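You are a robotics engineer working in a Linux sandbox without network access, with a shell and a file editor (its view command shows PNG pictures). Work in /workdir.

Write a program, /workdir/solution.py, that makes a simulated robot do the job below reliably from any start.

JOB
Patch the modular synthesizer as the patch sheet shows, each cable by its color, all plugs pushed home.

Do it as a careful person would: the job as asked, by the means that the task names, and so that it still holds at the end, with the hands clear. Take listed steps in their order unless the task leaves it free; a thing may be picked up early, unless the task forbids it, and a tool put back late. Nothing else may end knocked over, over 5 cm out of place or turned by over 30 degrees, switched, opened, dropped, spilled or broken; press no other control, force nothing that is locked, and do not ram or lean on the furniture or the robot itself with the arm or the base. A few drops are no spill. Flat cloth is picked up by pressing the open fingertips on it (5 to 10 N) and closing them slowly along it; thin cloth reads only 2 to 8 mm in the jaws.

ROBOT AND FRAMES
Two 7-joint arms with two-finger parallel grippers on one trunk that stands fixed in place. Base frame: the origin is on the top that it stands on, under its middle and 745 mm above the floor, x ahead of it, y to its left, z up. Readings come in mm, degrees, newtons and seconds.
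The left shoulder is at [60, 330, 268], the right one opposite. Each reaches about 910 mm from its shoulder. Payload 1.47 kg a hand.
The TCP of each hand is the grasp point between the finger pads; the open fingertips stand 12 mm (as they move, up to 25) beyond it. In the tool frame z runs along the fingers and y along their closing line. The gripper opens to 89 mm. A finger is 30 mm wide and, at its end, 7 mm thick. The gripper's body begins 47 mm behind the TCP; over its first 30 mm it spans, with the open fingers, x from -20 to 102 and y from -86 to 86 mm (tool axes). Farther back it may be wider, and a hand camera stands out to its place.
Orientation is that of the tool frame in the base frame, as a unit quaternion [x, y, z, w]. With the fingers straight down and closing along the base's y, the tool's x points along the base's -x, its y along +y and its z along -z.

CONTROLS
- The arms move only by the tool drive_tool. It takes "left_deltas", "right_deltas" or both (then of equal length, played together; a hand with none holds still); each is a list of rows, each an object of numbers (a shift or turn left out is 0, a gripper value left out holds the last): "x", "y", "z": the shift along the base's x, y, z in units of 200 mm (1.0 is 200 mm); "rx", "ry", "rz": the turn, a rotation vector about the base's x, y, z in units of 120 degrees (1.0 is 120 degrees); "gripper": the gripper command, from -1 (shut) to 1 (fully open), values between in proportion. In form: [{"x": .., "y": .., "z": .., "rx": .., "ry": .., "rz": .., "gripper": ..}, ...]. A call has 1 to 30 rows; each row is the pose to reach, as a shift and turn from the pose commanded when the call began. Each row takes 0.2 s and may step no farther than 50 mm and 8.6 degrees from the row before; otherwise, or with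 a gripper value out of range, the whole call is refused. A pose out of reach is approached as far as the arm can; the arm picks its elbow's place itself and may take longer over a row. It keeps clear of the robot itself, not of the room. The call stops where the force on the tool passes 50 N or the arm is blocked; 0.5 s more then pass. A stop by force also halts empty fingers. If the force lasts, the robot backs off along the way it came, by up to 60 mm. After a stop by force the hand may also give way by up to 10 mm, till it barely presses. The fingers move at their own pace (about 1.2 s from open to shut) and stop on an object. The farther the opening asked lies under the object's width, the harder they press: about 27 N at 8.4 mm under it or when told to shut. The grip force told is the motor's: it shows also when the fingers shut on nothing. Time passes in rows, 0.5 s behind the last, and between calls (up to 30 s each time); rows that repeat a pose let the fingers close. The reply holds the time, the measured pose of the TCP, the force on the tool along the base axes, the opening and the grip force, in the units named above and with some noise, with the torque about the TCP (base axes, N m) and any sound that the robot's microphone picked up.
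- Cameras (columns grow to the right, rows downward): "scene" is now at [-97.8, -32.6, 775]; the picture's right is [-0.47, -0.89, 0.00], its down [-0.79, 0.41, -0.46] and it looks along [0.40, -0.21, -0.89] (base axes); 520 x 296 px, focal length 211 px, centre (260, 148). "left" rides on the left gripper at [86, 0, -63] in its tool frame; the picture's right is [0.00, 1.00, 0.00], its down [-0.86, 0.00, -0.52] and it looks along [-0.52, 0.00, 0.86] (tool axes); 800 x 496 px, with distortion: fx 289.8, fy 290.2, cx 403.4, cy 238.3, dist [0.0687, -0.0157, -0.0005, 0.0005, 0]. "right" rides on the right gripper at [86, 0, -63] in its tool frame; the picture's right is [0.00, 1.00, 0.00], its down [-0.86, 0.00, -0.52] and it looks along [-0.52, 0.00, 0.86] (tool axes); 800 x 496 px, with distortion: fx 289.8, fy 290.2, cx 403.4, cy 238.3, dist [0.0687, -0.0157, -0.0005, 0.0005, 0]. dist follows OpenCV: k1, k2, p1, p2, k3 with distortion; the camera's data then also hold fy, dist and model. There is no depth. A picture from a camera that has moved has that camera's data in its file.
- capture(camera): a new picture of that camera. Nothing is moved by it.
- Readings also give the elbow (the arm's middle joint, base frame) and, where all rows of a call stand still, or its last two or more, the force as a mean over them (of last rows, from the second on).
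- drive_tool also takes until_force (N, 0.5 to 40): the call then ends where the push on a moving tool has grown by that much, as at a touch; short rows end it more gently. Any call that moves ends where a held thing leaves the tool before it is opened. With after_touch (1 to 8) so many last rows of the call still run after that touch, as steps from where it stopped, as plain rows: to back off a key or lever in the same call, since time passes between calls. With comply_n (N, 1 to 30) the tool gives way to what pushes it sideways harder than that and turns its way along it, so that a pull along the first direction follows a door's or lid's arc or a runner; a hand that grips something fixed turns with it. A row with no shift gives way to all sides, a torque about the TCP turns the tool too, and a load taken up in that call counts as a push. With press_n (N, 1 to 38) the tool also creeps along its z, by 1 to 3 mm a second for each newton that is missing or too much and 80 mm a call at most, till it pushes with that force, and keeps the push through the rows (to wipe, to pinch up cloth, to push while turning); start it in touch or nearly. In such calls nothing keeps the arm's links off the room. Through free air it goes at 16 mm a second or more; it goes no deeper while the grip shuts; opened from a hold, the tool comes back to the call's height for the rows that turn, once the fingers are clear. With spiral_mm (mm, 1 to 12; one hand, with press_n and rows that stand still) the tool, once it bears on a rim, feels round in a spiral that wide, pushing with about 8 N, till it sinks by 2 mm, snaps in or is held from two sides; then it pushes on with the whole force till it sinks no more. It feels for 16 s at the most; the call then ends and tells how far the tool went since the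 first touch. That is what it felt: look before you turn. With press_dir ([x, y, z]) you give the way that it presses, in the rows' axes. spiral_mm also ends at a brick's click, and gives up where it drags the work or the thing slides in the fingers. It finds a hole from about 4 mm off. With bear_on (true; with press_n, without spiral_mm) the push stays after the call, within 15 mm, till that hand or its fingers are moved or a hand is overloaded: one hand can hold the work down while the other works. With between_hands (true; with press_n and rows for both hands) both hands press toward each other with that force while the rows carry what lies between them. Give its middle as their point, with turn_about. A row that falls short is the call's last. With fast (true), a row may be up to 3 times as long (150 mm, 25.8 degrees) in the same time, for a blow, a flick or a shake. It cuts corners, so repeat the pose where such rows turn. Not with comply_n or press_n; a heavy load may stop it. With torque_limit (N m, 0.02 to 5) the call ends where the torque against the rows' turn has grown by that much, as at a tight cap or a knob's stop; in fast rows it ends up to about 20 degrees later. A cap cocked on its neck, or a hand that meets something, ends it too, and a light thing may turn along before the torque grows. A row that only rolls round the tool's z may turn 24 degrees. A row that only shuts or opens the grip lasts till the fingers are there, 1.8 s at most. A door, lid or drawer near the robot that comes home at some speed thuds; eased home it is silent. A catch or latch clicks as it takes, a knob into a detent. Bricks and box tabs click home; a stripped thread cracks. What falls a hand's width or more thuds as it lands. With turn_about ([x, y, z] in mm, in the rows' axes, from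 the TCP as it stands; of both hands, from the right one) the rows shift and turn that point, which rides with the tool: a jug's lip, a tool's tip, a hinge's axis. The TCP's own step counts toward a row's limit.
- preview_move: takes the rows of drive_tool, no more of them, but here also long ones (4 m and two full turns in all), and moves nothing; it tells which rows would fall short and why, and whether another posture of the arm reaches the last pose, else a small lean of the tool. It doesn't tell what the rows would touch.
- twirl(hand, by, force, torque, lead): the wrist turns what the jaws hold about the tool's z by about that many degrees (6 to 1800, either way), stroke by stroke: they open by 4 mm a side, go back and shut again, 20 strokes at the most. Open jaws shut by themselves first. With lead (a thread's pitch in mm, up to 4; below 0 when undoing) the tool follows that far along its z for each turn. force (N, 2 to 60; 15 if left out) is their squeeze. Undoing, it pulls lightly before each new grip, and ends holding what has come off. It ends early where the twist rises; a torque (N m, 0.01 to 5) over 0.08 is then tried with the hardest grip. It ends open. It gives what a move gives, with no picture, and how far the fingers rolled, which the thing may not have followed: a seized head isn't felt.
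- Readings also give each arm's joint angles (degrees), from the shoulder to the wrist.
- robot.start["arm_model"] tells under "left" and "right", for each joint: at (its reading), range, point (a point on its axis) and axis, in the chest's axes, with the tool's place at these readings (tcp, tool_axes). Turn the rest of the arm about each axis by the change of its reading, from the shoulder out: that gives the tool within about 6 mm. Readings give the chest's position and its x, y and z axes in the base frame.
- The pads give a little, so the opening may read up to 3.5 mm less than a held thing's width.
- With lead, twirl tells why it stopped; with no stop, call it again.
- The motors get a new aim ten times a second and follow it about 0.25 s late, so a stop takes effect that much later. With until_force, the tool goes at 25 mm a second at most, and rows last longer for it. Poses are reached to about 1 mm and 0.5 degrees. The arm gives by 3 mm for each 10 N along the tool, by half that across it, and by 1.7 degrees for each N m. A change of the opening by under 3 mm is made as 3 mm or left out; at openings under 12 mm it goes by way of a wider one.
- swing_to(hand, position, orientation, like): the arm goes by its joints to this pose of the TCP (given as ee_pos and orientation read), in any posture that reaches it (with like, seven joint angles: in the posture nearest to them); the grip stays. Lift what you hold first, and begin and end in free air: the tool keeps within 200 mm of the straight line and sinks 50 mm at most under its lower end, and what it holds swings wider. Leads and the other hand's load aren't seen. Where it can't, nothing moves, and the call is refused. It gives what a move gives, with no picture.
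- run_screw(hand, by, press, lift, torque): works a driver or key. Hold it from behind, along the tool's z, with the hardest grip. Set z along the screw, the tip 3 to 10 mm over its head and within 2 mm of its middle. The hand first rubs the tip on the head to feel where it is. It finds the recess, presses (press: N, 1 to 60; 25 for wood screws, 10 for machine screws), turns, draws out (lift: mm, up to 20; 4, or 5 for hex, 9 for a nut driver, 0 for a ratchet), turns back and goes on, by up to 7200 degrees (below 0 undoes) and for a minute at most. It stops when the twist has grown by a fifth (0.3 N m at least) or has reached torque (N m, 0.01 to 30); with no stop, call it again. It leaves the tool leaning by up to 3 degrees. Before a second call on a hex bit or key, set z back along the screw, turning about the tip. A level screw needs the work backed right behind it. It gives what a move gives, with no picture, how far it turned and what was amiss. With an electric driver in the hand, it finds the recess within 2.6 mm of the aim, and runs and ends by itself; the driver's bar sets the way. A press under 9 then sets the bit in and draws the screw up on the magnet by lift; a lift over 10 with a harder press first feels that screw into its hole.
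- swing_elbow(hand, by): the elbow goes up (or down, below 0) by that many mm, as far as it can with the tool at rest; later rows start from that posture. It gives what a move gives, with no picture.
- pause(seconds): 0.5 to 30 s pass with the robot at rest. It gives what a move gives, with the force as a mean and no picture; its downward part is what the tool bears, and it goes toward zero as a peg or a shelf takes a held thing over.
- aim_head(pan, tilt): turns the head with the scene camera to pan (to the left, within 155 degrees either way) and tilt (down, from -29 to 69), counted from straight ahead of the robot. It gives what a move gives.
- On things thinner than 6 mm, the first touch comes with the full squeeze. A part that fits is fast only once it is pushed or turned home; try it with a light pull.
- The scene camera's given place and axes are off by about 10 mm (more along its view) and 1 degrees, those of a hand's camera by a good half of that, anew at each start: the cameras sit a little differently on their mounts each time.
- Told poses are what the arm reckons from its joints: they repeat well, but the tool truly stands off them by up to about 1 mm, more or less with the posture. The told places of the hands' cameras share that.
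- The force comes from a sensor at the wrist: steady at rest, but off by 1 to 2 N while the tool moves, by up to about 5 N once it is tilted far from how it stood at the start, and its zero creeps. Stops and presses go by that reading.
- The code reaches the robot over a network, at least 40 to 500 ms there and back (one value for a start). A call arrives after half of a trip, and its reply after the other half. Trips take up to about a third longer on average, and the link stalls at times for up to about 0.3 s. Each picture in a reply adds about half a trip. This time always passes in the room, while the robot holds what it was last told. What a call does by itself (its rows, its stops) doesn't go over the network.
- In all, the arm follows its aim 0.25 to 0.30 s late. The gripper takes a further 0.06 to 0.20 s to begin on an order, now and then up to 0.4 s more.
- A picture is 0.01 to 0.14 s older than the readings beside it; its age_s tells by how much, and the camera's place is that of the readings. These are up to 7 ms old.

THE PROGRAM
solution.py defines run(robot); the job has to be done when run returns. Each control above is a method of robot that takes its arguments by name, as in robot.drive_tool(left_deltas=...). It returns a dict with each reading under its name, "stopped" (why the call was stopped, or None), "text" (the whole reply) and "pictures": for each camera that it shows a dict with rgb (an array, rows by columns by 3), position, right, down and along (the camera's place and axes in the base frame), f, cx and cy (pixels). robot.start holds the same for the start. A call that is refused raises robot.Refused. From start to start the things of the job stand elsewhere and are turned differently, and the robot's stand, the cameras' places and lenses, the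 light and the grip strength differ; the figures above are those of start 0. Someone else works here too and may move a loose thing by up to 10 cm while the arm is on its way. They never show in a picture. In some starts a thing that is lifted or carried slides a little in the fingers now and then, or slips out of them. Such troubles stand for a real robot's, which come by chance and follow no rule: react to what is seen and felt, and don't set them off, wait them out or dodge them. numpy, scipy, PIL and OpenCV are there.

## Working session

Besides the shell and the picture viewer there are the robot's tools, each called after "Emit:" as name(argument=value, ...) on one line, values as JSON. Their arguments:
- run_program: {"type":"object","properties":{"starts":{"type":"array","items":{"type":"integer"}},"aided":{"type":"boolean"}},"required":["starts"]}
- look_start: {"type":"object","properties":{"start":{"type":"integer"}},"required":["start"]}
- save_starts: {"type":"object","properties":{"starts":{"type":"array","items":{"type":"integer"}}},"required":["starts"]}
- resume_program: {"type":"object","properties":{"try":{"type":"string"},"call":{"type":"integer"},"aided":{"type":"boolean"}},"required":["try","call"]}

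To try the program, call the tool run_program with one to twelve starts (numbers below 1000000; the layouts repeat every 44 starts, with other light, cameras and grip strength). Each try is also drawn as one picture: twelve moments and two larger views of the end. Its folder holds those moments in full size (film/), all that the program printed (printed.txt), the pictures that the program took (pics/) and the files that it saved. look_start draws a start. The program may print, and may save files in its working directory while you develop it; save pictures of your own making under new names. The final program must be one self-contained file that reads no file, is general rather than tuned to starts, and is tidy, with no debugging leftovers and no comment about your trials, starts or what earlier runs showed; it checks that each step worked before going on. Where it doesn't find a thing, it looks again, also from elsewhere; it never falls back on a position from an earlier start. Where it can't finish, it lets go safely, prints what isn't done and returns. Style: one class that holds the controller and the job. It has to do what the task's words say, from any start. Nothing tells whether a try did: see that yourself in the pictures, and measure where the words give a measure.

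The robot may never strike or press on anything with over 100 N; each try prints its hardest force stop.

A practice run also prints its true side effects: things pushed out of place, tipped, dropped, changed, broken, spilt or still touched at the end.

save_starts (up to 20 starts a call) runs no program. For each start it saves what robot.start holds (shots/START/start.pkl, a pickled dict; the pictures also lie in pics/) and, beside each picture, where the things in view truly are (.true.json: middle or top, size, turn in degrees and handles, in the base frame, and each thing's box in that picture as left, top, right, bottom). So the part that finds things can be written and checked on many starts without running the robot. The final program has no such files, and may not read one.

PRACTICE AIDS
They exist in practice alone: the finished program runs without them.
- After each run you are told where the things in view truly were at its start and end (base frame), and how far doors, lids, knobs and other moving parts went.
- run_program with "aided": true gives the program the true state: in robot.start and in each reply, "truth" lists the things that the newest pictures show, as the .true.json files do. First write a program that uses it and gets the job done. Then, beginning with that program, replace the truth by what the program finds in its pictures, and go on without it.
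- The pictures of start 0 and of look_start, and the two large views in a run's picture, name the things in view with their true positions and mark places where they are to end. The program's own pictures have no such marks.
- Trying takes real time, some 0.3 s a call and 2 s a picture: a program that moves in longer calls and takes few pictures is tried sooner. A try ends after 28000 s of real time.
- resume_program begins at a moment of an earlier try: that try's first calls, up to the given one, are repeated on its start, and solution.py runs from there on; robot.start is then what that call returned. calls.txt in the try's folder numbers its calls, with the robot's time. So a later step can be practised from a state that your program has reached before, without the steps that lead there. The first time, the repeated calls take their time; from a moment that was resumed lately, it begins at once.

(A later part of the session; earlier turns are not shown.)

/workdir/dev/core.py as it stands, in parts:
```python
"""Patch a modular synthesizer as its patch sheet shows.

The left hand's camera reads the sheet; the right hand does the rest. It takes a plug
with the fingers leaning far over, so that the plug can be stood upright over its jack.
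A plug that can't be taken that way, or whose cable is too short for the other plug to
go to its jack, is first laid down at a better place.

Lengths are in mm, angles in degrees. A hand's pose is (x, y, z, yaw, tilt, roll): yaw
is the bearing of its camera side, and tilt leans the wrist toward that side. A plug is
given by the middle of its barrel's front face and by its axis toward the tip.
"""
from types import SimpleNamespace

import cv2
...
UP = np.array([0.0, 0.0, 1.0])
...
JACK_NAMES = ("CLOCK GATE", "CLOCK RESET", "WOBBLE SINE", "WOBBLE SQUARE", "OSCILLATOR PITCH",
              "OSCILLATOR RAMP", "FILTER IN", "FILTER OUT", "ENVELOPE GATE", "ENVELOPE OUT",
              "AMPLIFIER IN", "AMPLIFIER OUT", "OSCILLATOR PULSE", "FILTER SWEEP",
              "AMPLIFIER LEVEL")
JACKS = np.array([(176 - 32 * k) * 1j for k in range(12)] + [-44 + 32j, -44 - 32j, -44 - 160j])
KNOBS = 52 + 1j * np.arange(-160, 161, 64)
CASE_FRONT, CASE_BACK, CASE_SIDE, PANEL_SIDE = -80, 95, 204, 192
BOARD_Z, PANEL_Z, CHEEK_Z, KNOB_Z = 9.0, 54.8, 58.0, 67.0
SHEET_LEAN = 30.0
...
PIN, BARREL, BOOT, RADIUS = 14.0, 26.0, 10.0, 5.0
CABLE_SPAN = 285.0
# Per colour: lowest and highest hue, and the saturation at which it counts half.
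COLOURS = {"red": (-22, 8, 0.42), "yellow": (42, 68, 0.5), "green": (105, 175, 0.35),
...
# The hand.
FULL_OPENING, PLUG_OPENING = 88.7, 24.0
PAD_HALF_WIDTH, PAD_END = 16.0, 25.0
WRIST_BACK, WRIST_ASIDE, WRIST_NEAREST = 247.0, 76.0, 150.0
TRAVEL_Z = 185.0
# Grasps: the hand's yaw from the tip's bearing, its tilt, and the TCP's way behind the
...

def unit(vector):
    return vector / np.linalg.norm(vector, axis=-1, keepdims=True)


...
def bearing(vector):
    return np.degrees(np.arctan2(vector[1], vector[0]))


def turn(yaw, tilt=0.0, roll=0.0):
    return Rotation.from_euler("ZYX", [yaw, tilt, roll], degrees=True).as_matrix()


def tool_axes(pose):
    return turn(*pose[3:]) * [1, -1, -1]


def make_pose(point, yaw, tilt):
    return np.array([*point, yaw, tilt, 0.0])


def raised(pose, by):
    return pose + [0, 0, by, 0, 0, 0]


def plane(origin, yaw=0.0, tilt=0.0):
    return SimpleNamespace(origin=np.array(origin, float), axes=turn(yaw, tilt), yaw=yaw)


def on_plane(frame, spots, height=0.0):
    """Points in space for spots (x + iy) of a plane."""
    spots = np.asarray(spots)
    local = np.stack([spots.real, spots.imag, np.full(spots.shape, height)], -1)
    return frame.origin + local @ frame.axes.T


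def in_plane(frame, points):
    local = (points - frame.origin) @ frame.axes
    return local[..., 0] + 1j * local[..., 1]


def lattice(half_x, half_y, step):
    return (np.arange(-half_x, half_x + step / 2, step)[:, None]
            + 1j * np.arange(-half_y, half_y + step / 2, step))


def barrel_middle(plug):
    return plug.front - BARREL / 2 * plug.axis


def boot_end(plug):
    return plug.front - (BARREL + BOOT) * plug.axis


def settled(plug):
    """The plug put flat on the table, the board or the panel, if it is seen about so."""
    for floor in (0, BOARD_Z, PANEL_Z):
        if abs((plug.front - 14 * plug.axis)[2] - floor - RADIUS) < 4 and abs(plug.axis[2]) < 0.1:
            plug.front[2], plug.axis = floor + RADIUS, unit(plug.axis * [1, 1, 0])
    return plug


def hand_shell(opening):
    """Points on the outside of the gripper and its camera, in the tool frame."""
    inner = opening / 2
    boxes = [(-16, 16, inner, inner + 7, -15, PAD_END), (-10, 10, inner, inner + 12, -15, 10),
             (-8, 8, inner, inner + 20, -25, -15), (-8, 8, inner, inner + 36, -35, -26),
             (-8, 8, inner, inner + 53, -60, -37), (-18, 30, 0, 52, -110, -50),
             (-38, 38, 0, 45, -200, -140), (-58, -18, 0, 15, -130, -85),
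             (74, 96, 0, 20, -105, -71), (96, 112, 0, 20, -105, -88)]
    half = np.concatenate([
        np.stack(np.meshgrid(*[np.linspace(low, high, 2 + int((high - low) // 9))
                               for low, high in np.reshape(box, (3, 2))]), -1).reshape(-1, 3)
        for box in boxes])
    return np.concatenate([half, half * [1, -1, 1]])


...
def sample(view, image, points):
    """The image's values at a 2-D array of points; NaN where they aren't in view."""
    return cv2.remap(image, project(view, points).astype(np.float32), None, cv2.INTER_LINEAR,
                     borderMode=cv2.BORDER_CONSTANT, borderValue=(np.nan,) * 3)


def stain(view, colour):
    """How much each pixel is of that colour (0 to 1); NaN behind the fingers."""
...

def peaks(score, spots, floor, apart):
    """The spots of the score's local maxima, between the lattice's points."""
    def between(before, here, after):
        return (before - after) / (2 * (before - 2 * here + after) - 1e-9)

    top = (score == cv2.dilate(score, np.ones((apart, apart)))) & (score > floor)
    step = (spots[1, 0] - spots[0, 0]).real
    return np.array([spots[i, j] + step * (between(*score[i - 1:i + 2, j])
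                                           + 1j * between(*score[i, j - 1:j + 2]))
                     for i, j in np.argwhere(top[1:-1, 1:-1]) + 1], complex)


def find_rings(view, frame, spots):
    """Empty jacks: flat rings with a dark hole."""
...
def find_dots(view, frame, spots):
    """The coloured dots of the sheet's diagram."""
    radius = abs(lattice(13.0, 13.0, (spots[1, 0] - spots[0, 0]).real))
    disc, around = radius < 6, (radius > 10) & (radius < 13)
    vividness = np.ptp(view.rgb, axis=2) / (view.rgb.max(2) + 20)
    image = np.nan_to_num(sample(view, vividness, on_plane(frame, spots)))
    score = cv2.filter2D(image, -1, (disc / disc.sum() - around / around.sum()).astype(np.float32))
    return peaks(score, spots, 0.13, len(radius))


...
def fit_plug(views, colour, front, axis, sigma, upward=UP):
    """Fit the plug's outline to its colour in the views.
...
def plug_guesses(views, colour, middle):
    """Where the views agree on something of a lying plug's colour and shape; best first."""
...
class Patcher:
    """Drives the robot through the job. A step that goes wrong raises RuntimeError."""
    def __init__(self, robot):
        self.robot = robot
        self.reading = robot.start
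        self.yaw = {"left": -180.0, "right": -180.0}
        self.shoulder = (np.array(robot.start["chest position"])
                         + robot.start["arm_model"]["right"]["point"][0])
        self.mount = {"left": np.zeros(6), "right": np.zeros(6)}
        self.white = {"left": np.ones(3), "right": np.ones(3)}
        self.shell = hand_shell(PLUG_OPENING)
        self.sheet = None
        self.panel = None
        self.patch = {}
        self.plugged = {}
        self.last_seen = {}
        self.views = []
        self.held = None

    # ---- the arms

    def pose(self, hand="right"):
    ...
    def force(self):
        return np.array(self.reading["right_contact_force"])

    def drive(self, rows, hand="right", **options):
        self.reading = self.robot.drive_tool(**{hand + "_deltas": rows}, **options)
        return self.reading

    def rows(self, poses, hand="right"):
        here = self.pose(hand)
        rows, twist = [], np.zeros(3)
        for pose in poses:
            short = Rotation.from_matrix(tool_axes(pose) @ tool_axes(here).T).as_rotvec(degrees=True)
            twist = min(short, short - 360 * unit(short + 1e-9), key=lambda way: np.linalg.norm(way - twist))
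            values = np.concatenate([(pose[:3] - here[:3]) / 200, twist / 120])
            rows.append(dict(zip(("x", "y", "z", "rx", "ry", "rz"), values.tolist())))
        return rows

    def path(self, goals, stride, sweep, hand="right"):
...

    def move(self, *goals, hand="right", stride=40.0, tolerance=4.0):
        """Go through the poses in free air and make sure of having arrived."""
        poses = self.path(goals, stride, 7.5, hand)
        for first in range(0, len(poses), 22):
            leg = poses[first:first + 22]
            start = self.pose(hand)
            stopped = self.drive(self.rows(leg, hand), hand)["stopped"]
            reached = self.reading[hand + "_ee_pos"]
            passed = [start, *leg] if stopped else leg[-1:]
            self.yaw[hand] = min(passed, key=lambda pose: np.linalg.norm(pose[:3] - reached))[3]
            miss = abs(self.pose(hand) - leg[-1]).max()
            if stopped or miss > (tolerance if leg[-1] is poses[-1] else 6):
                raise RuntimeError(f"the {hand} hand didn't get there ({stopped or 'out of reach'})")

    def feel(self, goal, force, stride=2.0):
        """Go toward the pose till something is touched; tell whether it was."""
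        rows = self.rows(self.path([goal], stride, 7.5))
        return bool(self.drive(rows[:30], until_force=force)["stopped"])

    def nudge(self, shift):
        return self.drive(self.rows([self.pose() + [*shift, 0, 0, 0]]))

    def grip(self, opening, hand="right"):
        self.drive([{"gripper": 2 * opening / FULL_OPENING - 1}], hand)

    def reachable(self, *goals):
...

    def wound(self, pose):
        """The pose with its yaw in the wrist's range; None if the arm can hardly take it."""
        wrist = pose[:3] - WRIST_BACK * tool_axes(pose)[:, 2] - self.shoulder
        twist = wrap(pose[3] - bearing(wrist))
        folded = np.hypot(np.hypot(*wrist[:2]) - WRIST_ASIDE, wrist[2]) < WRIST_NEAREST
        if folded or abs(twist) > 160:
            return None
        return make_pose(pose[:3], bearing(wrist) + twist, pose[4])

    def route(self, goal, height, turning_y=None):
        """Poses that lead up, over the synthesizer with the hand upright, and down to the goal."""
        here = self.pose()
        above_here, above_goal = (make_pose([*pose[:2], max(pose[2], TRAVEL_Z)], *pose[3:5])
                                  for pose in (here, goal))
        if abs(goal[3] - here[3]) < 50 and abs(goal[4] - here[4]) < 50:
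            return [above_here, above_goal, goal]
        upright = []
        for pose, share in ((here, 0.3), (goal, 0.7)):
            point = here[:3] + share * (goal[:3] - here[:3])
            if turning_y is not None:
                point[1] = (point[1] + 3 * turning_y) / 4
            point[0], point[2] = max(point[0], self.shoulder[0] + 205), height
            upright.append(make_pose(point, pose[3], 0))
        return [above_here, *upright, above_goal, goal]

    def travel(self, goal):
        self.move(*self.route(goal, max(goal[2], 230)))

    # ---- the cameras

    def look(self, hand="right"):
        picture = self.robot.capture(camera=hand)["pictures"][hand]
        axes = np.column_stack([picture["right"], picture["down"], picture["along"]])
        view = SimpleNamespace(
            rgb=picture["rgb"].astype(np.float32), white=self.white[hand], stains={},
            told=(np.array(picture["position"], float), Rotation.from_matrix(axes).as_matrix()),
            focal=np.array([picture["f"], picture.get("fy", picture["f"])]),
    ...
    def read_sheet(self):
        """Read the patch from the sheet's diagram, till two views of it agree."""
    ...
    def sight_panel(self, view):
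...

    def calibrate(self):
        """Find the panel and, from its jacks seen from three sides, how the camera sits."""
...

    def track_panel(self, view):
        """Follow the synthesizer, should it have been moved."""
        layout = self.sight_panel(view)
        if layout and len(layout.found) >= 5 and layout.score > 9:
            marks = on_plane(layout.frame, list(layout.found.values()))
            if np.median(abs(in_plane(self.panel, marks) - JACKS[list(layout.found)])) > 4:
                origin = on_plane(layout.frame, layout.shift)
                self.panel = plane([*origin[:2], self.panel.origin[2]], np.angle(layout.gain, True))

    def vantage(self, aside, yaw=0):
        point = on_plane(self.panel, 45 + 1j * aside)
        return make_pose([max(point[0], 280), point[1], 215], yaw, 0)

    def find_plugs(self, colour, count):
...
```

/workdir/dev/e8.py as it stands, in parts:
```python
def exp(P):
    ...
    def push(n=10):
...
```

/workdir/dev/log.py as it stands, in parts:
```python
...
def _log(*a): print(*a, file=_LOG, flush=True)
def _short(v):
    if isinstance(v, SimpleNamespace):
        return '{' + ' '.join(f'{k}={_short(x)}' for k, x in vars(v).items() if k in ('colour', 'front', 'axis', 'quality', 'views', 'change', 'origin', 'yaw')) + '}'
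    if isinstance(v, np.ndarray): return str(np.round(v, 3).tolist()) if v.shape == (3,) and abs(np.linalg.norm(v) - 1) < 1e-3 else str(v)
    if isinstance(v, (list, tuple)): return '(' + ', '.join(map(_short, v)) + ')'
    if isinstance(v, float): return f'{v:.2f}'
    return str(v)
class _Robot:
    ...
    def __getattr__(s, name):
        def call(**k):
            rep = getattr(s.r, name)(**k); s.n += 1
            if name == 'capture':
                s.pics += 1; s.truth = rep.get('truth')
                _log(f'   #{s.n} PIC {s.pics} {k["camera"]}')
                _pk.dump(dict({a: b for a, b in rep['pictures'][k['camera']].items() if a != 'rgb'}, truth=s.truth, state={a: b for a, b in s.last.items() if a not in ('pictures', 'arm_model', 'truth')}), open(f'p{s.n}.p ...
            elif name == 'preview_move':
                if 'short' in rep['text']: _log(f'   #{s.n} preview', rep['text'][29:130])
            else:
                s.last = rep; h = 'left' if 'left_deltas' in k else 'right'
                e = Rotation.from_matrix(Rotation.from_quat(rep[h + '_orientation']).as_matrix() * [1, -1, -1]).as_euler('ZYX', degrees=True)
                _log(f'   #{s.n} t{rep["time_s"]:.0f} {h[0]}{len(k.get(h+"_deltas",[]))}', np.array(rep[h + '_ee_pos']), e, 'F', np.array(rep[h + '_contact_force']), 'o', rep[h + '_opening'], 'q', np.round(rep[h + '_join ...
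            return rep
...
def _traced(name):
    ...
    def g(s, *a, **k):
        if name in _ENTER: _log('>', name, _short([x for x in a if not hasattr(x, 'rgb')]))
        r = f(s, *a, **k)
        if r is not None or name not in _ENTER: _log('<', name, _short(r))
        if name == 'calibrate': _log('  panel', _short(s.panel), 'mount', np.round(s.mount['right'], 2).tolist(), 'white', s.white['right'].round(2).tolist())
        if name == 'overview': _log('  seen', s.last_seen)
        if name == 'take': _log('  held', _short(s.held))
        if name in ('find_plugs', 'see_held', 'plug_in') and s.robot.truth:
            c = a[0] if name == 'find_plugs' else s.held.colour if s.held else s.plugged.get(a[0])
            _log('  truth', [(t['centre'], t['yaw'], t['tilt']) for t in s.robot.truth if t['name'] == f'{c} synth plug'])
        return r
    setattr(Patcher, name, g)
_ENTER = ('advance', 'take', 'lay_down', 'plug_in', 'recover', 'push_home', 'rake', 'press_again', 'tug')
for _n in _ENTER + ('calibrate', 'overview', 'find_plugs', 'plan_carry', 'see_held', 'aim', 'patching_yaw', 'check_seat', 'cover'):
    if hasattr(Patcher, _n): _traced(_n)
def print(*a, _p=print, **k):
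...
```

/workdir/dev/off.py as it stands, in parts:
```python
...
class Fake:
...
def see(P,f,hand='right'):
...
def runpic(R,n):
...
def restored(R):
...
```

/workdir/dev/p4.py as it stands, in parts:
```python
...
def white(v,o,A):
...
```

```bash
cd /workdir && cp dev/core.py dev/core_v1.py && python3 - <<'E'
s=open('dev/core.py').read()
head=s[:s.index('    def vantage(self')]

head=head[head.index('from types import'):]
head='''"""Patch a modular synthesizer as its patch sheet shows.

The left hand's camera reads the sheet; the right hand does the rest. It takes a plug
with the fingers leaning far over, so that the plug can be stood upright, lifts the cable
till it hangs free, and lays the other plug down where that one can be taken in turn.
Both pins are first set lightly into their jacks, so that the first can be drawn out
again if the second is out of reach; then each plug is pushed home by its boot.

Lengths are in mm, angles in degrees. A hand's pose is (x, y, z, yaw, tilt, roll): yaw
is the bearing of its camera side, and tilt leans the wrist toward that side. A plug is
given by the middle of its barrel's front face and by its axis toward the tip.
"""
'''+head
def rep(a,b):
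    global head
    assert head.count(a)==1,a
    head=head.replace(a,b)
rep('''BOARD_Z, PANEL_Z, CHEEK_Z''','''BOARD_FRONT, BOARD_BACK, BOARD_RIGHT, BOARD_LEFT = -102, 167, -367, 433
BOARD_Z, PANEL_Z, CHEEK_Z''')
rep('CABLE_SPAN = 285.0\n','''PIN_RADIUS, CABLE = 1.75, 340.0
UNSEATED = 5.0
''')
rep('FULL_OPENING, PLUG_OPENING = 88.7, 24.0','FULL_OPENING, PLUG_OPENING = 88.7, 19.0')
rep(head[head.index('TRAVEL_Z = 185.0'):head.index('def unit(')],'''TRAVEL_Z, HANG_Z = 185.0, 505.0
# Grasps: whether the camera is on the cable's side, the angle between the fingers and the
# plug, and the TCP's way behind the barrel's front.
PATCHING_GRASPS = ((False, 30, 30.0), (False, 40, 29.0), (False, 48, 26.0))
CARRYING_GRASPS = tuple((flip, lean, 14.0) for lean in (90, 70, 110) for flip in (False, True))


''')
rep(head[head.index('def settled('):head.index('def hand_shell(')],'''def pitch(plug):
    return np.degrees(np.arcsin(-plug.axis[2]))


def underside(plug):
    """The height of the plug's lowest point."""
    return min(plug.front[2] + min(0, -BARREL * plug.axis[2]) - RADIUS * np.hypot(*plug.axis[:2]),
               plug.front[2] + PIN * plug.axis[2] - PIN_RADIUS)


def pad_reach(angle):
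    """How far the pads reach from the TCP in a direction at that angle to the fingers."""
    return PAD_END * abs(np.cos(np.radians(angle))) + PAD_HALF_WIDTH * abs(np.sin(np.radians(angle)))


def curve(start, way, end, length):
    """Spots along a curve of about that length that leaves the start in the given way."""
    t = np.linspace(0, 1, 41)
    bends = start + way * np.arange(60, 300, 10)[:, None]
    curves = (1 - t) ** 2 * start + 2 * t * (1 - t) * bends + t ** 2 * end
    return curves[abs(abs(np.diff(curves)).sum(1) - length).argmin()]


''')
rep('''        self.plugged = {}
        self.last_seen = {}
        self.views = []
        self.held = None
''','''        self.plugged = {}
        self.home = set()
        self.last_seen = {}
        self.missed = []
        self.poor_stations = []
        self.held = None
''')
rep('''    def move(self, *goals, hand="right", stride=40.0, tolerance=4.0):''','''    def move(self, *goals, hand="right", stride=40.0, tolerance=4.0, **options):''')
rep('''self.drive(self.rows(leg, hand), hand)["stopped"]''','''self.drive(self.rows(leg, hand), hand, **options)["stopped"]''')
rep('''abs(twist) > 160''','''abs(twist) > 171''')
rep(head[head.index('    def route(self'):head.index('    # ---- the cameras')],'''    def route(self, goal):
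        """Poses that lead up, over the synthesizer with the hand upright, and down to the goal."""
        here = self.pose()
        above_here, above_goal = (make_pose([*pose[:2], max(pose[2], TRAVEL_Z)], *pose[3:5])
                                  for pose in (here, goal))
        if abs(goal[3] - here[3]) < 50 and abs(goal[4] - here[4]) < 50:
            return [above_here, above_goal, goal]
        upright = []
        for pose, share in ((here, 0.3), (goal, 0.7)):
            x, y = here[:2] + share * (goal[:2] - here[:2])
            upright.append(make_pose([max(x, self.shoulder[0] + 205), y, max(goal[2], 230)], pose[3], 0))
        return [above_here, *upright, above_goal, goal]

    def travel(self, goal, **options):
        self.move(*self.route(goal), **options)

    def unwind(self):
        """Bring the arm back to its plain posture if the upper arm has turned far round."""
        joints, pose = self.reading["right_joint angles"], self.pose()
        if abs(joints[2]) > 80:
            heading = bearing(pose[:3] - self.shoulder)
            self.reading = self.robot.swing_to(
                hand="right", position=self.reading["right_ee_pos"],
                orientation=self.reading["right_orientation"],
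                like=[heading, -15, 0, joints[3], 0, joints[5], heading - pose[3]])

''')
rep('''    def drive(self, rows, hand="right", **options):
        self.reading = self.robot.drive_tool(**{hand + "_deltas": rows}, **options)
''','''    def drive(self, rows, hand="right", **options):
        self.reading = self.robot.drive_tool(**{hand + "_deltas": rows}, **options)
''')
rep('''def peaks(score''','''def vividness(view, but=None):
    """Where the view shows any strong colour but the one given; NaN behind the fingers."""
    balanced = cv2.GaussianBlur(view.rgb / view.white.astype(np.float32), (0, 0), 0.6)
    vivid = np.ptp(balanced, axis=2) / (balanced.max(2) + 30) > 0.27
    if but:
        vivid &= cv2.dilate(np.nan_to_num(stain(view, but)), np.ones((5, 5))) < 0.3
    return np.where(view.hidden, np.nan, vivid).astype(np.float32)


def peaks(score''')
rep('''    vividness = np.ptp(view.rgb, axis=2) / (view.rgb.max(2) + 20)
    image = np.nan_to_num(sample(view, vividness, on_plane(frame, spots)))''','''    saturation = np.ptp(view.rgb, axis=2) / (view.rgb.max(2) + 20)
    image = np.nan_to_num(sample(view, saturation, on_plane(frame, spots)))''')
rep(head[head.index('    def track_panel('):],'''    def track_panel(self, view):
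        """Follow the synthesizer, should it have been moved, and note jacks that are empty again."""
        layout = self.sight_panel(view)
        if layout and len(layout.found) >= 4 and layout.score > 9:
            marks = on_plane(layout.frame, list(layout.found.values()))
            if np.median(abs(in_plane(self.panel, marks) - JACKS[list(layout.found)])) > 4:
                origin = on_plane(layout.frame, layout.shift)
                self.panel = plane([*origin[:2], self.panel.origin[2]], np.angle(layout.gain, True))
            for jack in layout.found:
                self.plugged.pop(jack, None)
                self.home.discard(jack)

''')
tail='''    def vantage(self, aside, z, out=0.0):
        x, y, _ = on_plane(self.panel, 40 + 1j * aside)
        return make_pose([max(x, 280) + out, y, z], 0, 0)

    def look_from(self, poses):
        """Views from the poses, beginning at the nearer end, with the fingers out of the way."""
        if abs(poses[-1][1] - self.pose()[1]) < abs(poses[0][1] - self.pose()[1]):
            poses = poses[::-1]
        views = []
        for pose in poses:
            self.travel(pose, tolerance=15)
            if self.reading["right_opening"] < FULL_OPENING - 10:
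                self.grip(FULL_OPENING)
            self.unwind()
            views.append(self.look())
        return views

    def overview(self):
        """Look over the whole board and note roughly where along it each colour lies."""
        views = self.look_from([self.vantage(aside, 270) for aside in (-250, 0, 270)])
        self.track_panel(views[1])
        spots = lattice(130, 520, 3.0) + 30
        points = on_plane(plane([*self.panel.origin[:2], 25], self.panel.yaw), spots)
        for colour in self.patch:
            thin = [cv2.morphologyEx(np.nan_to_num(sample(view, stain(view, colour), points)),
                                     cv2.MORPH_TOPHAT, np.ones((7, 7))) > 0.5 for view in views]
            along = np.convolve(np.sum(thin, (0, 1)), np.hanning(41), "same")
            self.last_seen[colour] = spots[0, along.argmax()].imag
        return views

    def find_plugs(self, colour, search):
        """Yield the colour's loose plugs, place by place, first where it was last seen."""
        first = self.last_seen[colour]
        others = sorted(range(-330, 421, 150), key=lambda aside: abs(aside - first))
        for aside in [first] + others[:search]:
            aside = np.clip(aside, -370, 370)
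            views = self.look_from([self.vantage(aside - 65, 185), self.vantage(aside, 200, -35 if abs(aside) > 200 else 45),
                                    self.vantage(aside + 65, 185)])
            yield self.pick_out(views, colour)

    def pick_out(self, views, colour):
        """The loose plugs of the colour that the views show; best first."""
        def in_line(middle, other):
            return any(np.linalg.norm(np.cross(unit(other - view.place), middle - other)) < 7
                       for view in views)

        taken = [on_plane(self.panel, JACKS[jack], height) for jack, other in self.plugged.items()
                 for height in (8, 18, 28) if other == colour]
        fits, tried = [], []
        for front, axis in plug_guesses(views, colour, self.pose()[:3]):
            if len(tried) < 10 and all(np.linalg.norm(front - other) > 8 for other in tried):
                tried.append(front)
                fits.append(fit_plug(views, colour, front, axis, [10, 10, 15, 20, 25]))
        plugs = []
        for plug in sorted(fits, key=lambda plug: -plug.quality - 0.05 * plug.views):
            middle = barrel_middle(plug)
            known = any(in_line(middle, other) or np.linalg.norm(middle - other) < 12 for other in taken)
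            if plug.views >= 2 and plug.quality > 0.75 and not known:
                plugs.append(plug)
                taken += [plug.front - back * plug.axis for back in (4, 13, 22, 31)]
        return plugs[:2]

    # ---- planning

    def ground(self, points, margin=0.0, also=()):
        """The height of whatever stands under the points, grown sideways by the margin."""
        spots = in_plane(self.panel, points)
        x, y = spots.real, abs(spots.imag)
        case = (x > CASE_FRONT - margin) & (x < CASE_BACK + margin) & (y < CASE_SIDE + margin)
        height = np.where(case, np.where(y > PANEL_SIDE - margin, CHEEK_Z, PANEL_Z), BOARD_Z)
        height[abs(spots[..., None] - KNOBS).min(-1) < 11 + margin] = KNOB_Z + 2
        for jack in (*self.plugged, *also):
            gap = abs(spots - JACKS[jack]) - margin
            height[gap < RADIUS] = PANEL_Z + UNSEATED + BARREL
            height[gap < 3] = PANEL_Z + UNSEATED + BARREL + BOOT + 4
        height[np.hypot(points[..., 0] - 20, points[..., 1]) < 85 + margin] = np.inf
        spots = in_plane(self.sheet, points)
        slope = self.sheet.origin[2] + (spots.real + 25) / np.tan(np.radians(SHEET_LEAN))
        return np.maximum(height, np.where(abs(spots.imag) < 240, np.minimum(slope, 290), 0))

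    def is_clear(self, pose, margin, floor, also=()):
        """Whether the hand fits there; its fingertips may touch the floor given."""
        points = pose[:3] + self.shell @ tool_axes(pose).T
        ground = self.ground(points, margin, also)
        return ((points[:, 2] > ground) | (ground < floor + 3)).all()

    def grasp_pose(self, plug, grasp, also=()):
        """The pose in which the pads reach round the plug; None if the hand can't get there."""
        flip, lean, back = grasp
        tilt = lean - 90 + pitch(plug)
        across = turn(bearing(plug.axis), pitch(plug))[:, 2]
        point = plug.front - back * plug.axis + (pad_reach(90 - lean) - 8) * across
        point[2] = max(point[2], underside(plug) + pad_reach(tilt))
        pose = self.wound(make_pose(point, bearing(plug.axis) + 180 * flip, -tilt if flip else tilt))
        if pose is None or tilt < -64:
            return None
        return pose if self.is_clear(pose, 3, max(underside(plug), BOARD_Z), also) else None

    def choose(self, plugs, grasps):
        """A plug and a grasp for it that the arm can make and that hasn't failed twice."""
        def misses(plug):
            return sum(np.linalg.norm(plug.front - front) < 12 for front in self.missed)

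        for allowed in (0, 1):
            for grasp in grasps:
                for plug in plugs:
                    pose = self.grasp_pose(plug, grasp) if misses(plug) == allowed else None
                    if pose is not None and self.reachable(*self.route(pose)):
                        return plug, grasp
        return None

    def lying(self, tip, way, floor):
        """A plug that lies with its tip at a spot of the panel's plane and its cable that way."""
        axis = -turn(self.panel.yaw + np.angle(way, True))[:, 0]
        return SimpleNamespace(front=np.array([*on_plane(self.panel, tip)[:2], floor + RADIUS]) - PIN * axis,
                               axis=axis)

    def stations(self, views, colour):
        """Places for the cable's loose plug while the other goes into a jack; best first."""
        step = 3.0
        spots = lattice(150, 450, step) + 30
        on_board = ((spots.real > BOARD_FRONT) & (spots.real < BOARD_BACK)
                    & (spots.imag > BOARD_RIGHT - 12) & (spots.imag < BOARD_LEFT))
        colours = [vividness(view, colour) for view in views]
        options = []
        for floor in (BOARD_Z, PANEL_Z):
            points = on_plane(plane([*self.panel.origin[:2], floor + 2], self.panel.yaw), spots)
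            clutter = np.fmin.reduce([sample(view, image, points) for view, image in zip(views, colours)])
            free = (clutter < 0.5) & (self.ground(points, 0, self.patch[colour]) == floor) & on_board
            room = cv2.distanceTransform(free.astype(np.uint8), cv2.DIST_L2, 5) * step
            for way in np.exp(1j * np.radians(np.arange(0, 360, 15))):
                shifts = [(-round(way.real * d / step), -round(way.imag * d / step)) for d in (5, 25, 45)]
                margin = np.min([np.roll(room, shift, (0, 1)) for shift in shifts], 0)[::3, ::3]
                tips, margin = spots[::3, ::3][margin > 12], margin[margin > 12]
                for jack in self.patch[colour]:
                    reach = JACKS[jack] - tips
                    cost = (3 * np.maximum(38 - margin, 0) + 0.6 * np.maximum(abs(reach) - 220, 0)
                            + 0.3 * np.maximum(150 - abs(reach), 0) - 0.2 * JACKS[jack].real
                            + 0.3 * np.maximum(abs(np.angle(reach / way, True)) - 45, 0)
                            + sum(np.maximum(60 - abs(tips - poor), 0) for poor in self.poor_stations))
                    options += [(c, tip, way, floor, jack) for c, tip in zip(cost, tips) if c < 150]
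        for cost, tip, way, floor, jack in sorted(options, key=lambda option: option[0]):
            yield SimpleNamespace(tip=tip, way=way, floor=floor, jack=jack, cost=cost)

    def plan_station(self, views, colour):
        """The best station at which the plug can be taken even if it comes to lie a little off."""
        def handy(station, shift, twist, grasps):
            plug = self.lying(station.tip + shift * station.way,
                              station.way * np.exp(1j * np.radians(twist)), station.floor)
            return any(self.grasp_pose(plug, grasp, [station.jack]) is not None for grasp in grasps)

        strays = ((0, 20), (0, -20), (0, 10), (0, -10), (18, 0), (10j, 0), (-10j, 0))
        for cases in (strays, ()):
            for station in self.stations(views, colour):
                if handy(station, 0, 0, PATCHING_GRASPS[:2]) and all(
                        handy(station, *case, PATCHING_GRASPS) for case in cases):
                    return station
        raise RuntimeError(f"there is no room for the {colour} cable")

    def upright_pose(self, point, yaw):
        """The pose that holds the plug upright with its barrel's front at the point."""
        pose = make_pose(point, yaw, np.degrees(np.arctan2(self.held.axis[0], self.held.axis[2])))
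        pose[:3] -= tool_axes(pose) @ self.held.front
        return pose

    def patching_yaw(self, jack):
        point = on_plane(self.panel, JACKS[jack], UNSEATED)
        for margin in (3, 0, -3):
            for yaw in self.panel.yaw + np.array([0, 15, -15, 30, -30, 45, -45]):
                pose = self.upright_pose(point, yaw)
                if self.wound(pose) is not None and self.is_clear(pose, margin, PANEL_Z):
                    return yaw
        return self.panel.yaw

    # ---- handling

    def take(self, plug, grasp):
        """Look at the plug from close by, lower the fingertips round it and shut them."""
        self.missed.append(plug.front)
        self.grip(PLUG_OPENING + 13)
        self.travel(raised(self.grasp_pose(plug, grasp), 35))
        seen = fit_plug([self.look()], plug.colour, plug.front, plug.axis, [6, 6, 0.1, 10, 0.5])
        pose = self.grasp_pose(seen, grasp)
        if seen.quality < 0.55 or pose is None:
            raise RuntimeError(f"the {plug.colour} plug isn't where it was")
        self.grip(PLUG_OPENING)
        self.move(raised(pose, 22), raised(pose, 11))
        if self.feel(raised(pose, -4), 3.0, stride=1.5):
            surplus = self.pose()[2] - pad_reach(pose[4]) - underside(seen)
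            if self.pose()[2] - pose[2] > 3.5:
                raise RuntimeError(f"something lies beside the {plug.colour} plug")
            if abs(surplus) < 2.5:
                seen.front[2] += surplus
            self.nudge(0.7 * UP)
        self.grip(0)
        pose = self.pose()
        front, axis = (np.array([seen.front - pose[:3], seen.axis]) @ tool_axes(pose)) * [1, 0, 1]
        self.held = SimpleNamespace(colour=plug.colour, front=front, axis=unit(axis))
        self.check_hold()
        self.move(raised(pose, 30), stride=10)
        self.check_hold()
        self.missed.pop()

    def check_hold(self):
        if not 8 < self.reading["right_opening"] < 11.5:
            raise RuntimeError(f"the {self.held.colour} plug isn't in the fingers")

    def see_held(self, view, sigma):
        """Note where the view shows the plug to be in the fingers; tell whether it shows it."""
        pose = self.pose()
        axes = tool_axes(pose)
        plug = fit_plug([view], self.held.colour, pose[:3] + axes @ self.held.front,
                        axes @ self.held.axis, sigma, upward=axes[:, 0])
        if plug.quality > 0.6:
            self.held.front = (plug.front - pose[:3]) @ axes * [1, 0, 1]
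        return plug

    def hang_point(self, pose):
        """Where the tip of the cable's other plug hangs while the hand has that pose."""
        axes = tool_axes(pose)
        leaving = -axes @ self.held.axis
        drop = CABLE + PIN + BARREL + BOOT - 10 - 0.32 * np.degrees(np.arcsin(leaving[2]))
        side = -np.sign(self.held.axis[0]) * turn(pose[3])[:, 0]
        return pose[:3] + axes @ boot_end(self.held) + 30 * side - drop * UP

    def lay_out(self, other_end, station):
        """Lift the cable till it hangs free and lay its other plug down at the station."""
        here = self.pose()
        top = make_pose([max(other_end[0], 230), other_end[1], HANG_Z], here[3], 0)
        self.move(make_pose([*here[:2], TRAVEL_Z], *here[3:5]), top, tolerance=40, until_force=7)
        self.check_hold()
        lean = np.degrees(np.arctan2(self.held.axis[0], self.held.axis[2]))
        pose = make_pose([0, 0, 0], self.panel.yaw, 0)
        offset = self.hang_point(pose)
        start, end = station.floor - offset[2], TRAVEL_Z - 15
        goal = JACKS[station.jack] - 35 + 40j * np.sign((station.tip - JACKS[station.jack]).imag)
        spots = curve(station.tip, station.way, goal, start - end)
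        shares = np.cumsum(abs(np.diff(spots, prepend=spots[0])))
        poses = [make_pose([*(on_plane(self.panel, spot) - offset)[:2], start + share * (end - start)],
                           pose[3], share * 25 if 0 < lean < 55 else 0)
                 for spot, share in zip(spots[::4], shares[::4] / shares[-1])]
        self.move(make_pose([*poses[0][:2], HANG_Z], pose[3], 0), stride=25, tolerance=40)
        self.unwind()
        self.check_hold()
        self.move(raised(poses[0], 25), stride=10, tolerance=15)
        self.move(*poses, stride=12, tolerance=15)
        self.check_hold()
        self.last_seen[self.held.colour] = (station.tip + 25 * station.way).imag
        self.poor_stations.append(station.tip)

    def carry(self, jack, other_jack):
        """Bring the cable's second plug to its jack, leaving the slack in front of the panel."""
        here = self.pose()
        between = 1j * (JACKS[jack] + JACKS[other_jack]).imag / 2
        near = on_plane(self.panel, JACKS[other_jack])[:2]
        pull = (near - here[:2]) * max(1 - 190 / np.linalg.norm(near - here[:2]), 0)
        x, y, _ = on_plane(self.panel, between)
        turning = [max(x, self.shoulder[0] + 205), y, 250]
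        self.move(make_pose([*here[:2], max(here[2], 125)], *here[3:5]),
                  make_pose([*(here[:2] + pull), TRAVEL_Z], *here[3:5]),
                  make_pose(turning, here[3], 0), until_force=7, tolerance=15)
        self.move(make_pose(turning, self.panel.yaw, 0),
                  make_pose([*on_plane(self.panel, between - 70)[:2], 215], self.panel.yaw, 30),
                  make_pose([*on_plane(self.panel, 1j * JACKS[jack].imag - 70)[:2], 165], self.panel.yaw, 30),
                  stride=20, tolerance=15)
        self.check_hold()

    def let_go(self):
        self.grip(PLUG_OPENING)
        self.held = None
        pose = self.pose()
        self.move(pose + [*(-25 * tool_axes(pose)[:, 2] + 30 * UP), 0, 0, 0], stride=15, tolerance=10)

    def put_down(self):
        """Lower the held plug till it or the fingers touch something, and let go of it."""
        for _ in range(4):
            pose = self.pose()
            if self.feel(raised(pose, max(-150, pad_reach(pose[4]) - pose[2])), 3.0, stride=5):
                self.nudge(UP)
                break
        self.let_go()

    def aim(self, view, jack):
        """Where the view shows the jack to be, going by its neighbours if it is covered."""
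        frame = plane(on_plane(self.panel, JACKS[jack]), self.panel.yaw)
        marks = find_rings(view, frame, lattice(62, 112, 0.25)) + JACKS[jack]
        offsets = [(abs(spot - JACKS[jack]), mark - spot) for spot in JACKS for mark in marks
                   if abs(mark - spot) < 6]
        if not offsets:
            return frame.origin
        weights = [1 / (distance + 8) ** 2 for distance, _ in offsets]
        return on_plane(frame, np.average([offset for _, offset in offsets], weights=weights))

    def cover(self, views, point):
        """The spots round the jack on which all views show a cable."""
        spots = lattice(14, 14, 1.0)
        points = on_plane(plane(point, self.panel.yaw), spots, 2.0)
        shown = np.fmin.reduce([sample(view, vividness(view), points) for view in views])
        return spots[(shown > 0.5) & (abs(spots) < 14)]

    def rake(self, point, yaw, spots, attempt):
        """Sweep a cable that lies on the spots away from the jack with the pin."""
        way = np.sqrt(-np.sum((spots - spots.mean()) ** 2) + 1e-6)
        way *= (np.sign((spots.mean() / way).real) or 1) / abs(way) * (-1) ** (attempt // 2)
        frame = plane(point, self.panel.yaw)
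        start = self.upright_pose(on_plane(frame, spots.mean() - 9 * way, PIN), yaw)
        self.move(raised(start, 16), raised(start, 6), stride=10)
        self.feel(raised(start, -3), 2.5, stride=1.5)
        end = self.upright_pose(on_plane(frame, 32 * way.real + 15j * way.imag), yaw)
        end[2] = self.pose()[2] + 1.2
        self.nudge(1.2 * UP)
        self.feel(end, 4.0)
        self.move(raised(self.pose(), 22), stride=10)

    def plug_in(self, jack):
        """Set the held plug's pin into the jack, as far as it goes with a light push."""
        yaw = self.patching_yaw(jack)
        point = on_plane(self.panel, JACKS[jack])
        sweeps = tries = 0
        while tries < 3:
            views = []
            for height, tilt in ((55, 18), (24, 30)):
                pose = self.upright_pose(point + (PIN + height) * UP, yaw)
                self.move(make_pose(pose[:3], yaw, tilt), stride=15, tolerance=8)
                views.append(self.look())
            self.check_hold()
            self.see_held(views[1], [5, 2, 0.3, 1, 0.5])
            point = self.aim(views[1], jack)
            spots = self.cover(views, point)
            if (abs(spots) < 7).sum() > 5 and sweeps < 4:
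                self.rake(point, yaw, spots, sweeps)
                sweeps += 1
                continue
            seated = self.upright_pose(point, yaw)
            self.move(raised(seated, PIN + 10), raised(seated, PIN + 4), stride=10)
            self.drive([{}] * 3, press_n=9, press_dir=[0, 0, -1], spiral_mm=4 + 2 * tries)
            self.check_hold()
            if self.pose()[2] - seated[2] < PIN - 4.5:
                self.plugged[jack] = self.held.colour
                self.grip(PLUG_OPENING)
                self.held = None
                return
            tries += 1
        raise RuntimeError(f"the pin doesn't find {JACK_NAMES[jack]}")

    def straddle(self, jack, height):
        """Bring the open fingertips to both sides of the plug in the jack, at that height."""
        pose = make_pose(on_plane(self.panel, JACKS[jack], height), self.panel.yaw, 28)
        pose[:3] -= PAD_END * tool_axes(pose)[:, 2]
        if np.linalg.norm(pose[:3] - self.pose()[:3]) > 30:
            behind = pose + [*(22 * self.panel.axes[:, 0]), 0, 0, 0]
            self.grip(PLUG_OPENING + 5)
            self.travel(raised(behind, 45))
            self.move(behind, stride=10, until_force=6)
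        self.move(pose, stride=6, until_force=6)

    def push_home(self, jack):
        """Shut the fingers on the plug's boot and push till it has snapped in."""
        for height in (0, 5):
            self.straddle(jack, UNSEATED + BARREL + 5 + height)
            self.grip(0)
            if self.reading["right_opening"] < 8.6:
                break
            self.grip(PLUG_OPENING)
        snapped = False
        for _ in range(18):
            reply = self.nudge([*(0.12 * self.force()[:2]), -2.0])
            snapped |= "snap" in str(reply.get("heard"))
            if self.force()[2] > (20 if snapped else 38) or reply["stopped"]:
                break
        self.nudge([*(0.12 * self.force()[:2]), 0.25 * self.force()[2]])
        self.let_go()
        self.check_seat(jack, snapped)

    def check_seat(self, jack, snapped):
        """See from the side whether the plug's barrel is down on the panel."""
        point = on_plane(self.panel, JACKS[jack])
        for aside in (0, 28, -28):
            self.move(make_pose(on_plane(self.panel, JACKS[jack] + 25 + 1j * aside, 95), self.panel.yaw, 35))
            plug = fit_plug([self.look()], self.plugged[jack], point + 2 * UP, -UP, [5, 2, 0.3, 1, 1],
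                            upward=self.panel.axes[:, 0])
            gap = plug.front[2] - point[2]
            if plug.quality > 0.7:
                break
        if gap < 1.5 if plug.quality > 0.7 else snapped:
            self.home.add(jack)
        return plug

    def draw_out(self, jack):
        """Take the plug out of the jack again."""
        self.straddle(jack, 16)
        self.grip(0)
        pose = self.pose()
        front = on_plane(self.panel, JACKS[jack], UNSEATED) - pose[:3]
        front, axis = (np.array([front, -UP]) @ tool_axes(pose)) * [1, 0, 1]
        self.held = SimpleNamespace(colour=self.plugged[jack], front=front, axis=unit(axis))
        self.check_hold()
        self.move(raised(pose, 30), stride=4, tolerance=8)
        self.check_hold()
        del self.plugged[jack]
        self.home.discard(jack)

    # ---- the job

    def first_end(self, colour):
        station = self.plan_station(self.overview(), colour)
        for plugs in self.find_plugs(colour, 6):
            choice = self.choose(plugs, PATCHING_GRASPS) or self.choose(plugs, CARRYING_GRASPS)
            if choice:
                break
        else:
            raise RuntimeError(f"no {colour} plug can be taken")
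        plug, grasp = choice
        self.take(plug, grasp)
        self.lay_out(next((other.front for other in plugs if other is not plug), plug.front), station)
        if grasp in PATCHING_GRASPS:
            self.plug_in(station.jack)
            self.let_go()
        else:
            self.put_down()

    def second_end(self, colour, jack, first_jack):
        for plugs in self.find_plugs(colour, 1):
            if plugs:
                break
        choice = self.choose(plugs, PATCHING_GRASPS)
        if choice:
            self.take(*choice)
            self.poor_stations = []
            self.carry(jack, first_jack)
            self.plug_in(jack)
            self.push_home(jack)
            return
        station = self.plan_station(self.overview(), colour)
        self.draw_out(first_jack)
        self.lay_out(plugs[0].front if plugs else self.pose(), station)
        self.plug_in(station.jack)
        self.let_go()

    def advance(self, colour):
        """Take the next step with the cable."""
        first, second = sorted(self.patch[colour], key=lambda jack: (jack not in self.plugged, jack not in self.home))
        if first not in self.plugged:
            self.first_end(colour)
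        elif second not in self.plugged:
            self.second_end(colour, second, first)
        else:
            self.push_home(second)

    def recover(self):
        if self.held is not None and 3 < self.reading["right_opening"] < 11.5:
            self.put_down()
        self.held = None
        self.grip(PLUG_OPENING)
        pose = self.pose()
        self.move(make_pose([*pose[:2], max(pose[2], TRAVEL_Z)], *pose[3:5]), tolerance=50)

    def run(self):
        self.read_sheet()
        self.calibrate()
        order = sorted(self.patch, key=lambda colour: abs(JACKS[self.patch[colour]].imag).max()
                       + 2.5 * JACKS[self.patch[colour]].real.min())
        for colour in order:
            for _ in range(9):
                if self.home.issuperset(self.patch[colour]):
                    break
                try:
                    self.advance(colour)
                except RuntimeError as trouble:
                    print(trouble)
                    self.recover()
        self.overview()


def run(robot):
    Patcher(robot).run()
'''
open('dev/core.py','w').write(head+tail)
s=open('dev/log.py').read()
s=s.replace("'origin', 'yaw')","'origin', 'yaw', 'tip', 'way', 'floor', 'jack', 'cost')")
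s=s.replace("    if isinstance(v, float)","    if isinstance(v, complex): return f'{v:.1f}'\n    if isinstance(v, float)")
s=s.replace("[x for x in a if not hasattr(x, 'rgb')]","[x for x in a if not hasattr(x, 'rgb') and not (isinstance(x, np.ndarray) and x.dtype == complex)]")
s=s.replace("_log('<', name, _short(r))","_log('<', name, '' if name == 'overview' else (len(r), int((abs(r) < 7).sum())) if name == 'cover' else _short(r))")
s=s.replace("_log('  seen', s.last_seen)","_log('  seen', {c: int(y) for c, y in s.last_seen.items()})")
a=s.index("        if name in ('find_plugs'"); b=s.index("        return r\n    setattr")
s=s[:a]+'''        if name in ('pick_out', 'see_held', 'check_seat') and s.robot.truth:
            c = a[1] if name == 'pick_out' else s.held.colour if s.held else s.plugged.get(a[0])
            _log('  truth', [(t['centre'], t['yaw'], t['tilt']) for t in s.robot.truth if t['name'] == f'{c} synth plug'])
'''+s[b:]
a=s.index("_ENTER = "); b=s.index("    if hasattr(Patcher, _n)")
s=s[:a]+'''_ENTER = ('advance', 'take', 'lay_out', 'carry', 'plug_in', 'recover', 'push_home', 'rake', 'draw_out', 'put_down', 'take_cable')
for _n in _ENTER + ('calibrate', 'overview', 'pick_out', 'plan_station', 'see_held', 'aim', 'check_seat', 'cover'):
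'''+s[b:]
s=s.replace("rep['stopped'] or ''","(rep['stopped'] or '').replace('stopped in row', 'STOP').replace('(right hand): ', '')[:110]")
open('dev/log.py','w').write(s)
E
cat > dev/t3.py <<'E'
from off import *
R='/workdir/runs/010_start0'; P=restored(R); P.plugged={}
views=[see(P,runpic(R,n)) for n in (19,21)]
for c,pl in (('blue',{}),('red',{2:'b',13:'b'}),('green',{2:'b',13:'b',5:'r',6:'r'}),('yellow',{2:'b',13:'b',5:'r',6:'r',9:'g',14:'g'}),('pink',{2:'b',13:'b',5:'r',6:'r',9:'g',14:'g',7:'y',10:'y'})):
    P.plugged=pl; t=time.time()
    try: s=P.plan_station(views,c); print(c,s.tip,round(np.angle(s.way,True)),s.floor,s.jack,round(s.cost),round(time.time()-t,1))
    except RuntimeError as e: print(e,time.time()-t)
E
cd dev && python3 t3.py
```

```text
blue (-39-99j) 45 54.8 2 0 0.2
red (-39-153j) 45 54.8 5 0 0.1
green (-48+99j) -45 54.8 9 15 0.2
yellow (96-261j) -165 9.0 10 7 0.2
pink (-39+18j) 75 54.8 0 2 0.2
```

```bash
cd /workdir && sed -i 's/cost = (3 \* np.maximum(38 - margin, 0) + 0.6/cost = (3 * np.maximum(34 - margin, 0) + 0.5 * np.maximum(55 - margin, 0) + 0.6/' dev/core.py && cat dev/core.py dev/log.py > solution.py
```

```text
(no output)
```

Emit:
run_program(starts=[0], aided=true)

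```text
start 0: the program crashed; ended at 151 s after 73 calls; force stops 0; side effects: ms blue cable b is still touched; picture: runs/013_start0/film.png
truly, at the start (base frame, mm): red synth cable middle [294.0, 29.0, 11.0]; yellow synth cable middle [311.0, -563.0, 11.0]; yellow synth plug middle [201.0, -549.0, 14.0], turned -88.0 degrees; yellow synth plug middle [202.0, -583.0, 14.0], turned -88.0 degrees; green synth cable middle [292.0, 97.0, 11.0]; green synth plug middle [182.0, 111.0, 14.0], turned -88.0 degrees; blue synth cable middle [312.0, -631.0, 11.0]; blue synth plug middle [203.0, -617.0, 14.0], turned -88.0 degrees; blue synth plug middle [204.0, -651.0, 14.0], turned -88.0 degrees; pink synth cable middle [296.0, -39.0, 11.0]; patch sheet middle [563.0, -238.0, 133.0], turned -84.0 degrees; synth kit board middle [282.0, -269.0, 5.0], turned -88.0 degrees
truly, at the end (base frame, mm): red synth cable middle [294.0, 29.0, 11.0]; red synth plug middle [184.0, 43.0, 14.0], turned -88.0 degrees; red synth plug middle [185.0, 9.0, 14.0], turned -88.0 degrees; yellow synth cable middle [311.0, -563.0, 11.0]; green synth cable middle [292.0, 97.0, 11.0]; green synth plug middle [182.0, 111.0, 14.0], turned -88.0 degrees; green synth plug middle [183.0, 77.0, 14.0], turned -88.0 degrees; blue synth cable middle [177.0, -251.0, 68.0]; blue synth plug middle [236.0, -388.0, 59.0], turned 29.0 degrees; blue synth plug middle [246.0, -190.0, 71.0], turned 83.0 degrees; pink synth cable middle [296.0, -39.0, 11.0]; pink synth plug middle [186.0, -25.0, 14.0], turned -88.0 degrees; synth kit board middle [282.0, -269.0, 5.0], turned -88.0 degrees; modular synthesizer middle [258.0, -302.0, 38.0], turned -88.0 degrees; patch sheet middle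 [563.0, -238.0, 133.0], turned -84.0 degrees; yellow band t-shirt middle [312.0, 308.0, 35.0], its own corners (two of the hem, then the upper outer ends) [[354.0, 334.0, 1.0], [314.0, 297.0, 1.0], [199.0, 335.0, 1.0], [282.0, 344.0, 1.0]], the middle of its top edge [280.0, 329.0, 59.0], 16% lying open
truly, parts that move: piano eighth octave c key slides from 0 (shut) to 10 (open) mm: -0 at the start, -0 to -0 on the way, -0 at the end; piano seventh octave b key slides from 0 (shut) to 10 (open) mm: -0 at the start, -0 to -0 on the way, -0 at the end; piano seventh octave a key slides from 0 (shut) to 10 (open) mm: -0 at the start, -0 to -0 on the way, -0 at the end; piano seventh octave a sharp key slides from 0 (shut) to 10 (open) mm: -0 at the start, -0 to -0 on the way, -0 at the end; piano seventh octave g key slides from 0 (shut) to 10 (open) mm: -0 at the start, -0 to -0 on the way, -0 at the end; piano seventh octave g sharp key slides from 0 (shut) to 10 (open) mm: -0 at the start, -0 to -0 on the way, -0 at the end; piano seventh octave f key slides from 0 (shut) to 10 (open) mm: -0 at the start, -0 to -0 on the way, -0 at the end
Traceback (most recent call last):
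  File "solution.py", line 1133, in run
    try: p.run()
         ~~~~~^^
  File "solution.py", line 1071, in run
    self.advance(colour)
    ~~~~~~~~~~~~^^^^^^^^
  File "solution.py", line 1115, in g
    r = f(s, *a, **k)
  File "solution.py", line 1049, in advance
    self.second_end(colour, second, first)
    ~~~~~~~~~~~~~~~^^^^^^^^^^^^^^^^^^^^^^^
  File "solution.py", line 1038, in second_end
    self.draw_out(first_jack)
    ~~~~~~~~~~~~~^^^^^^^^^^^^
  File "solution.py", line 1115, in g
    r = f(s, *a, **k)
  File "solution.py", line 999, in draw_out
    self.held = SimpleNamespace(colour=self.plugged[jack], front=front, axis=unit(axis))
                                       ~~~~~~~~~~~~^^^^^^
KeyError: 2
```

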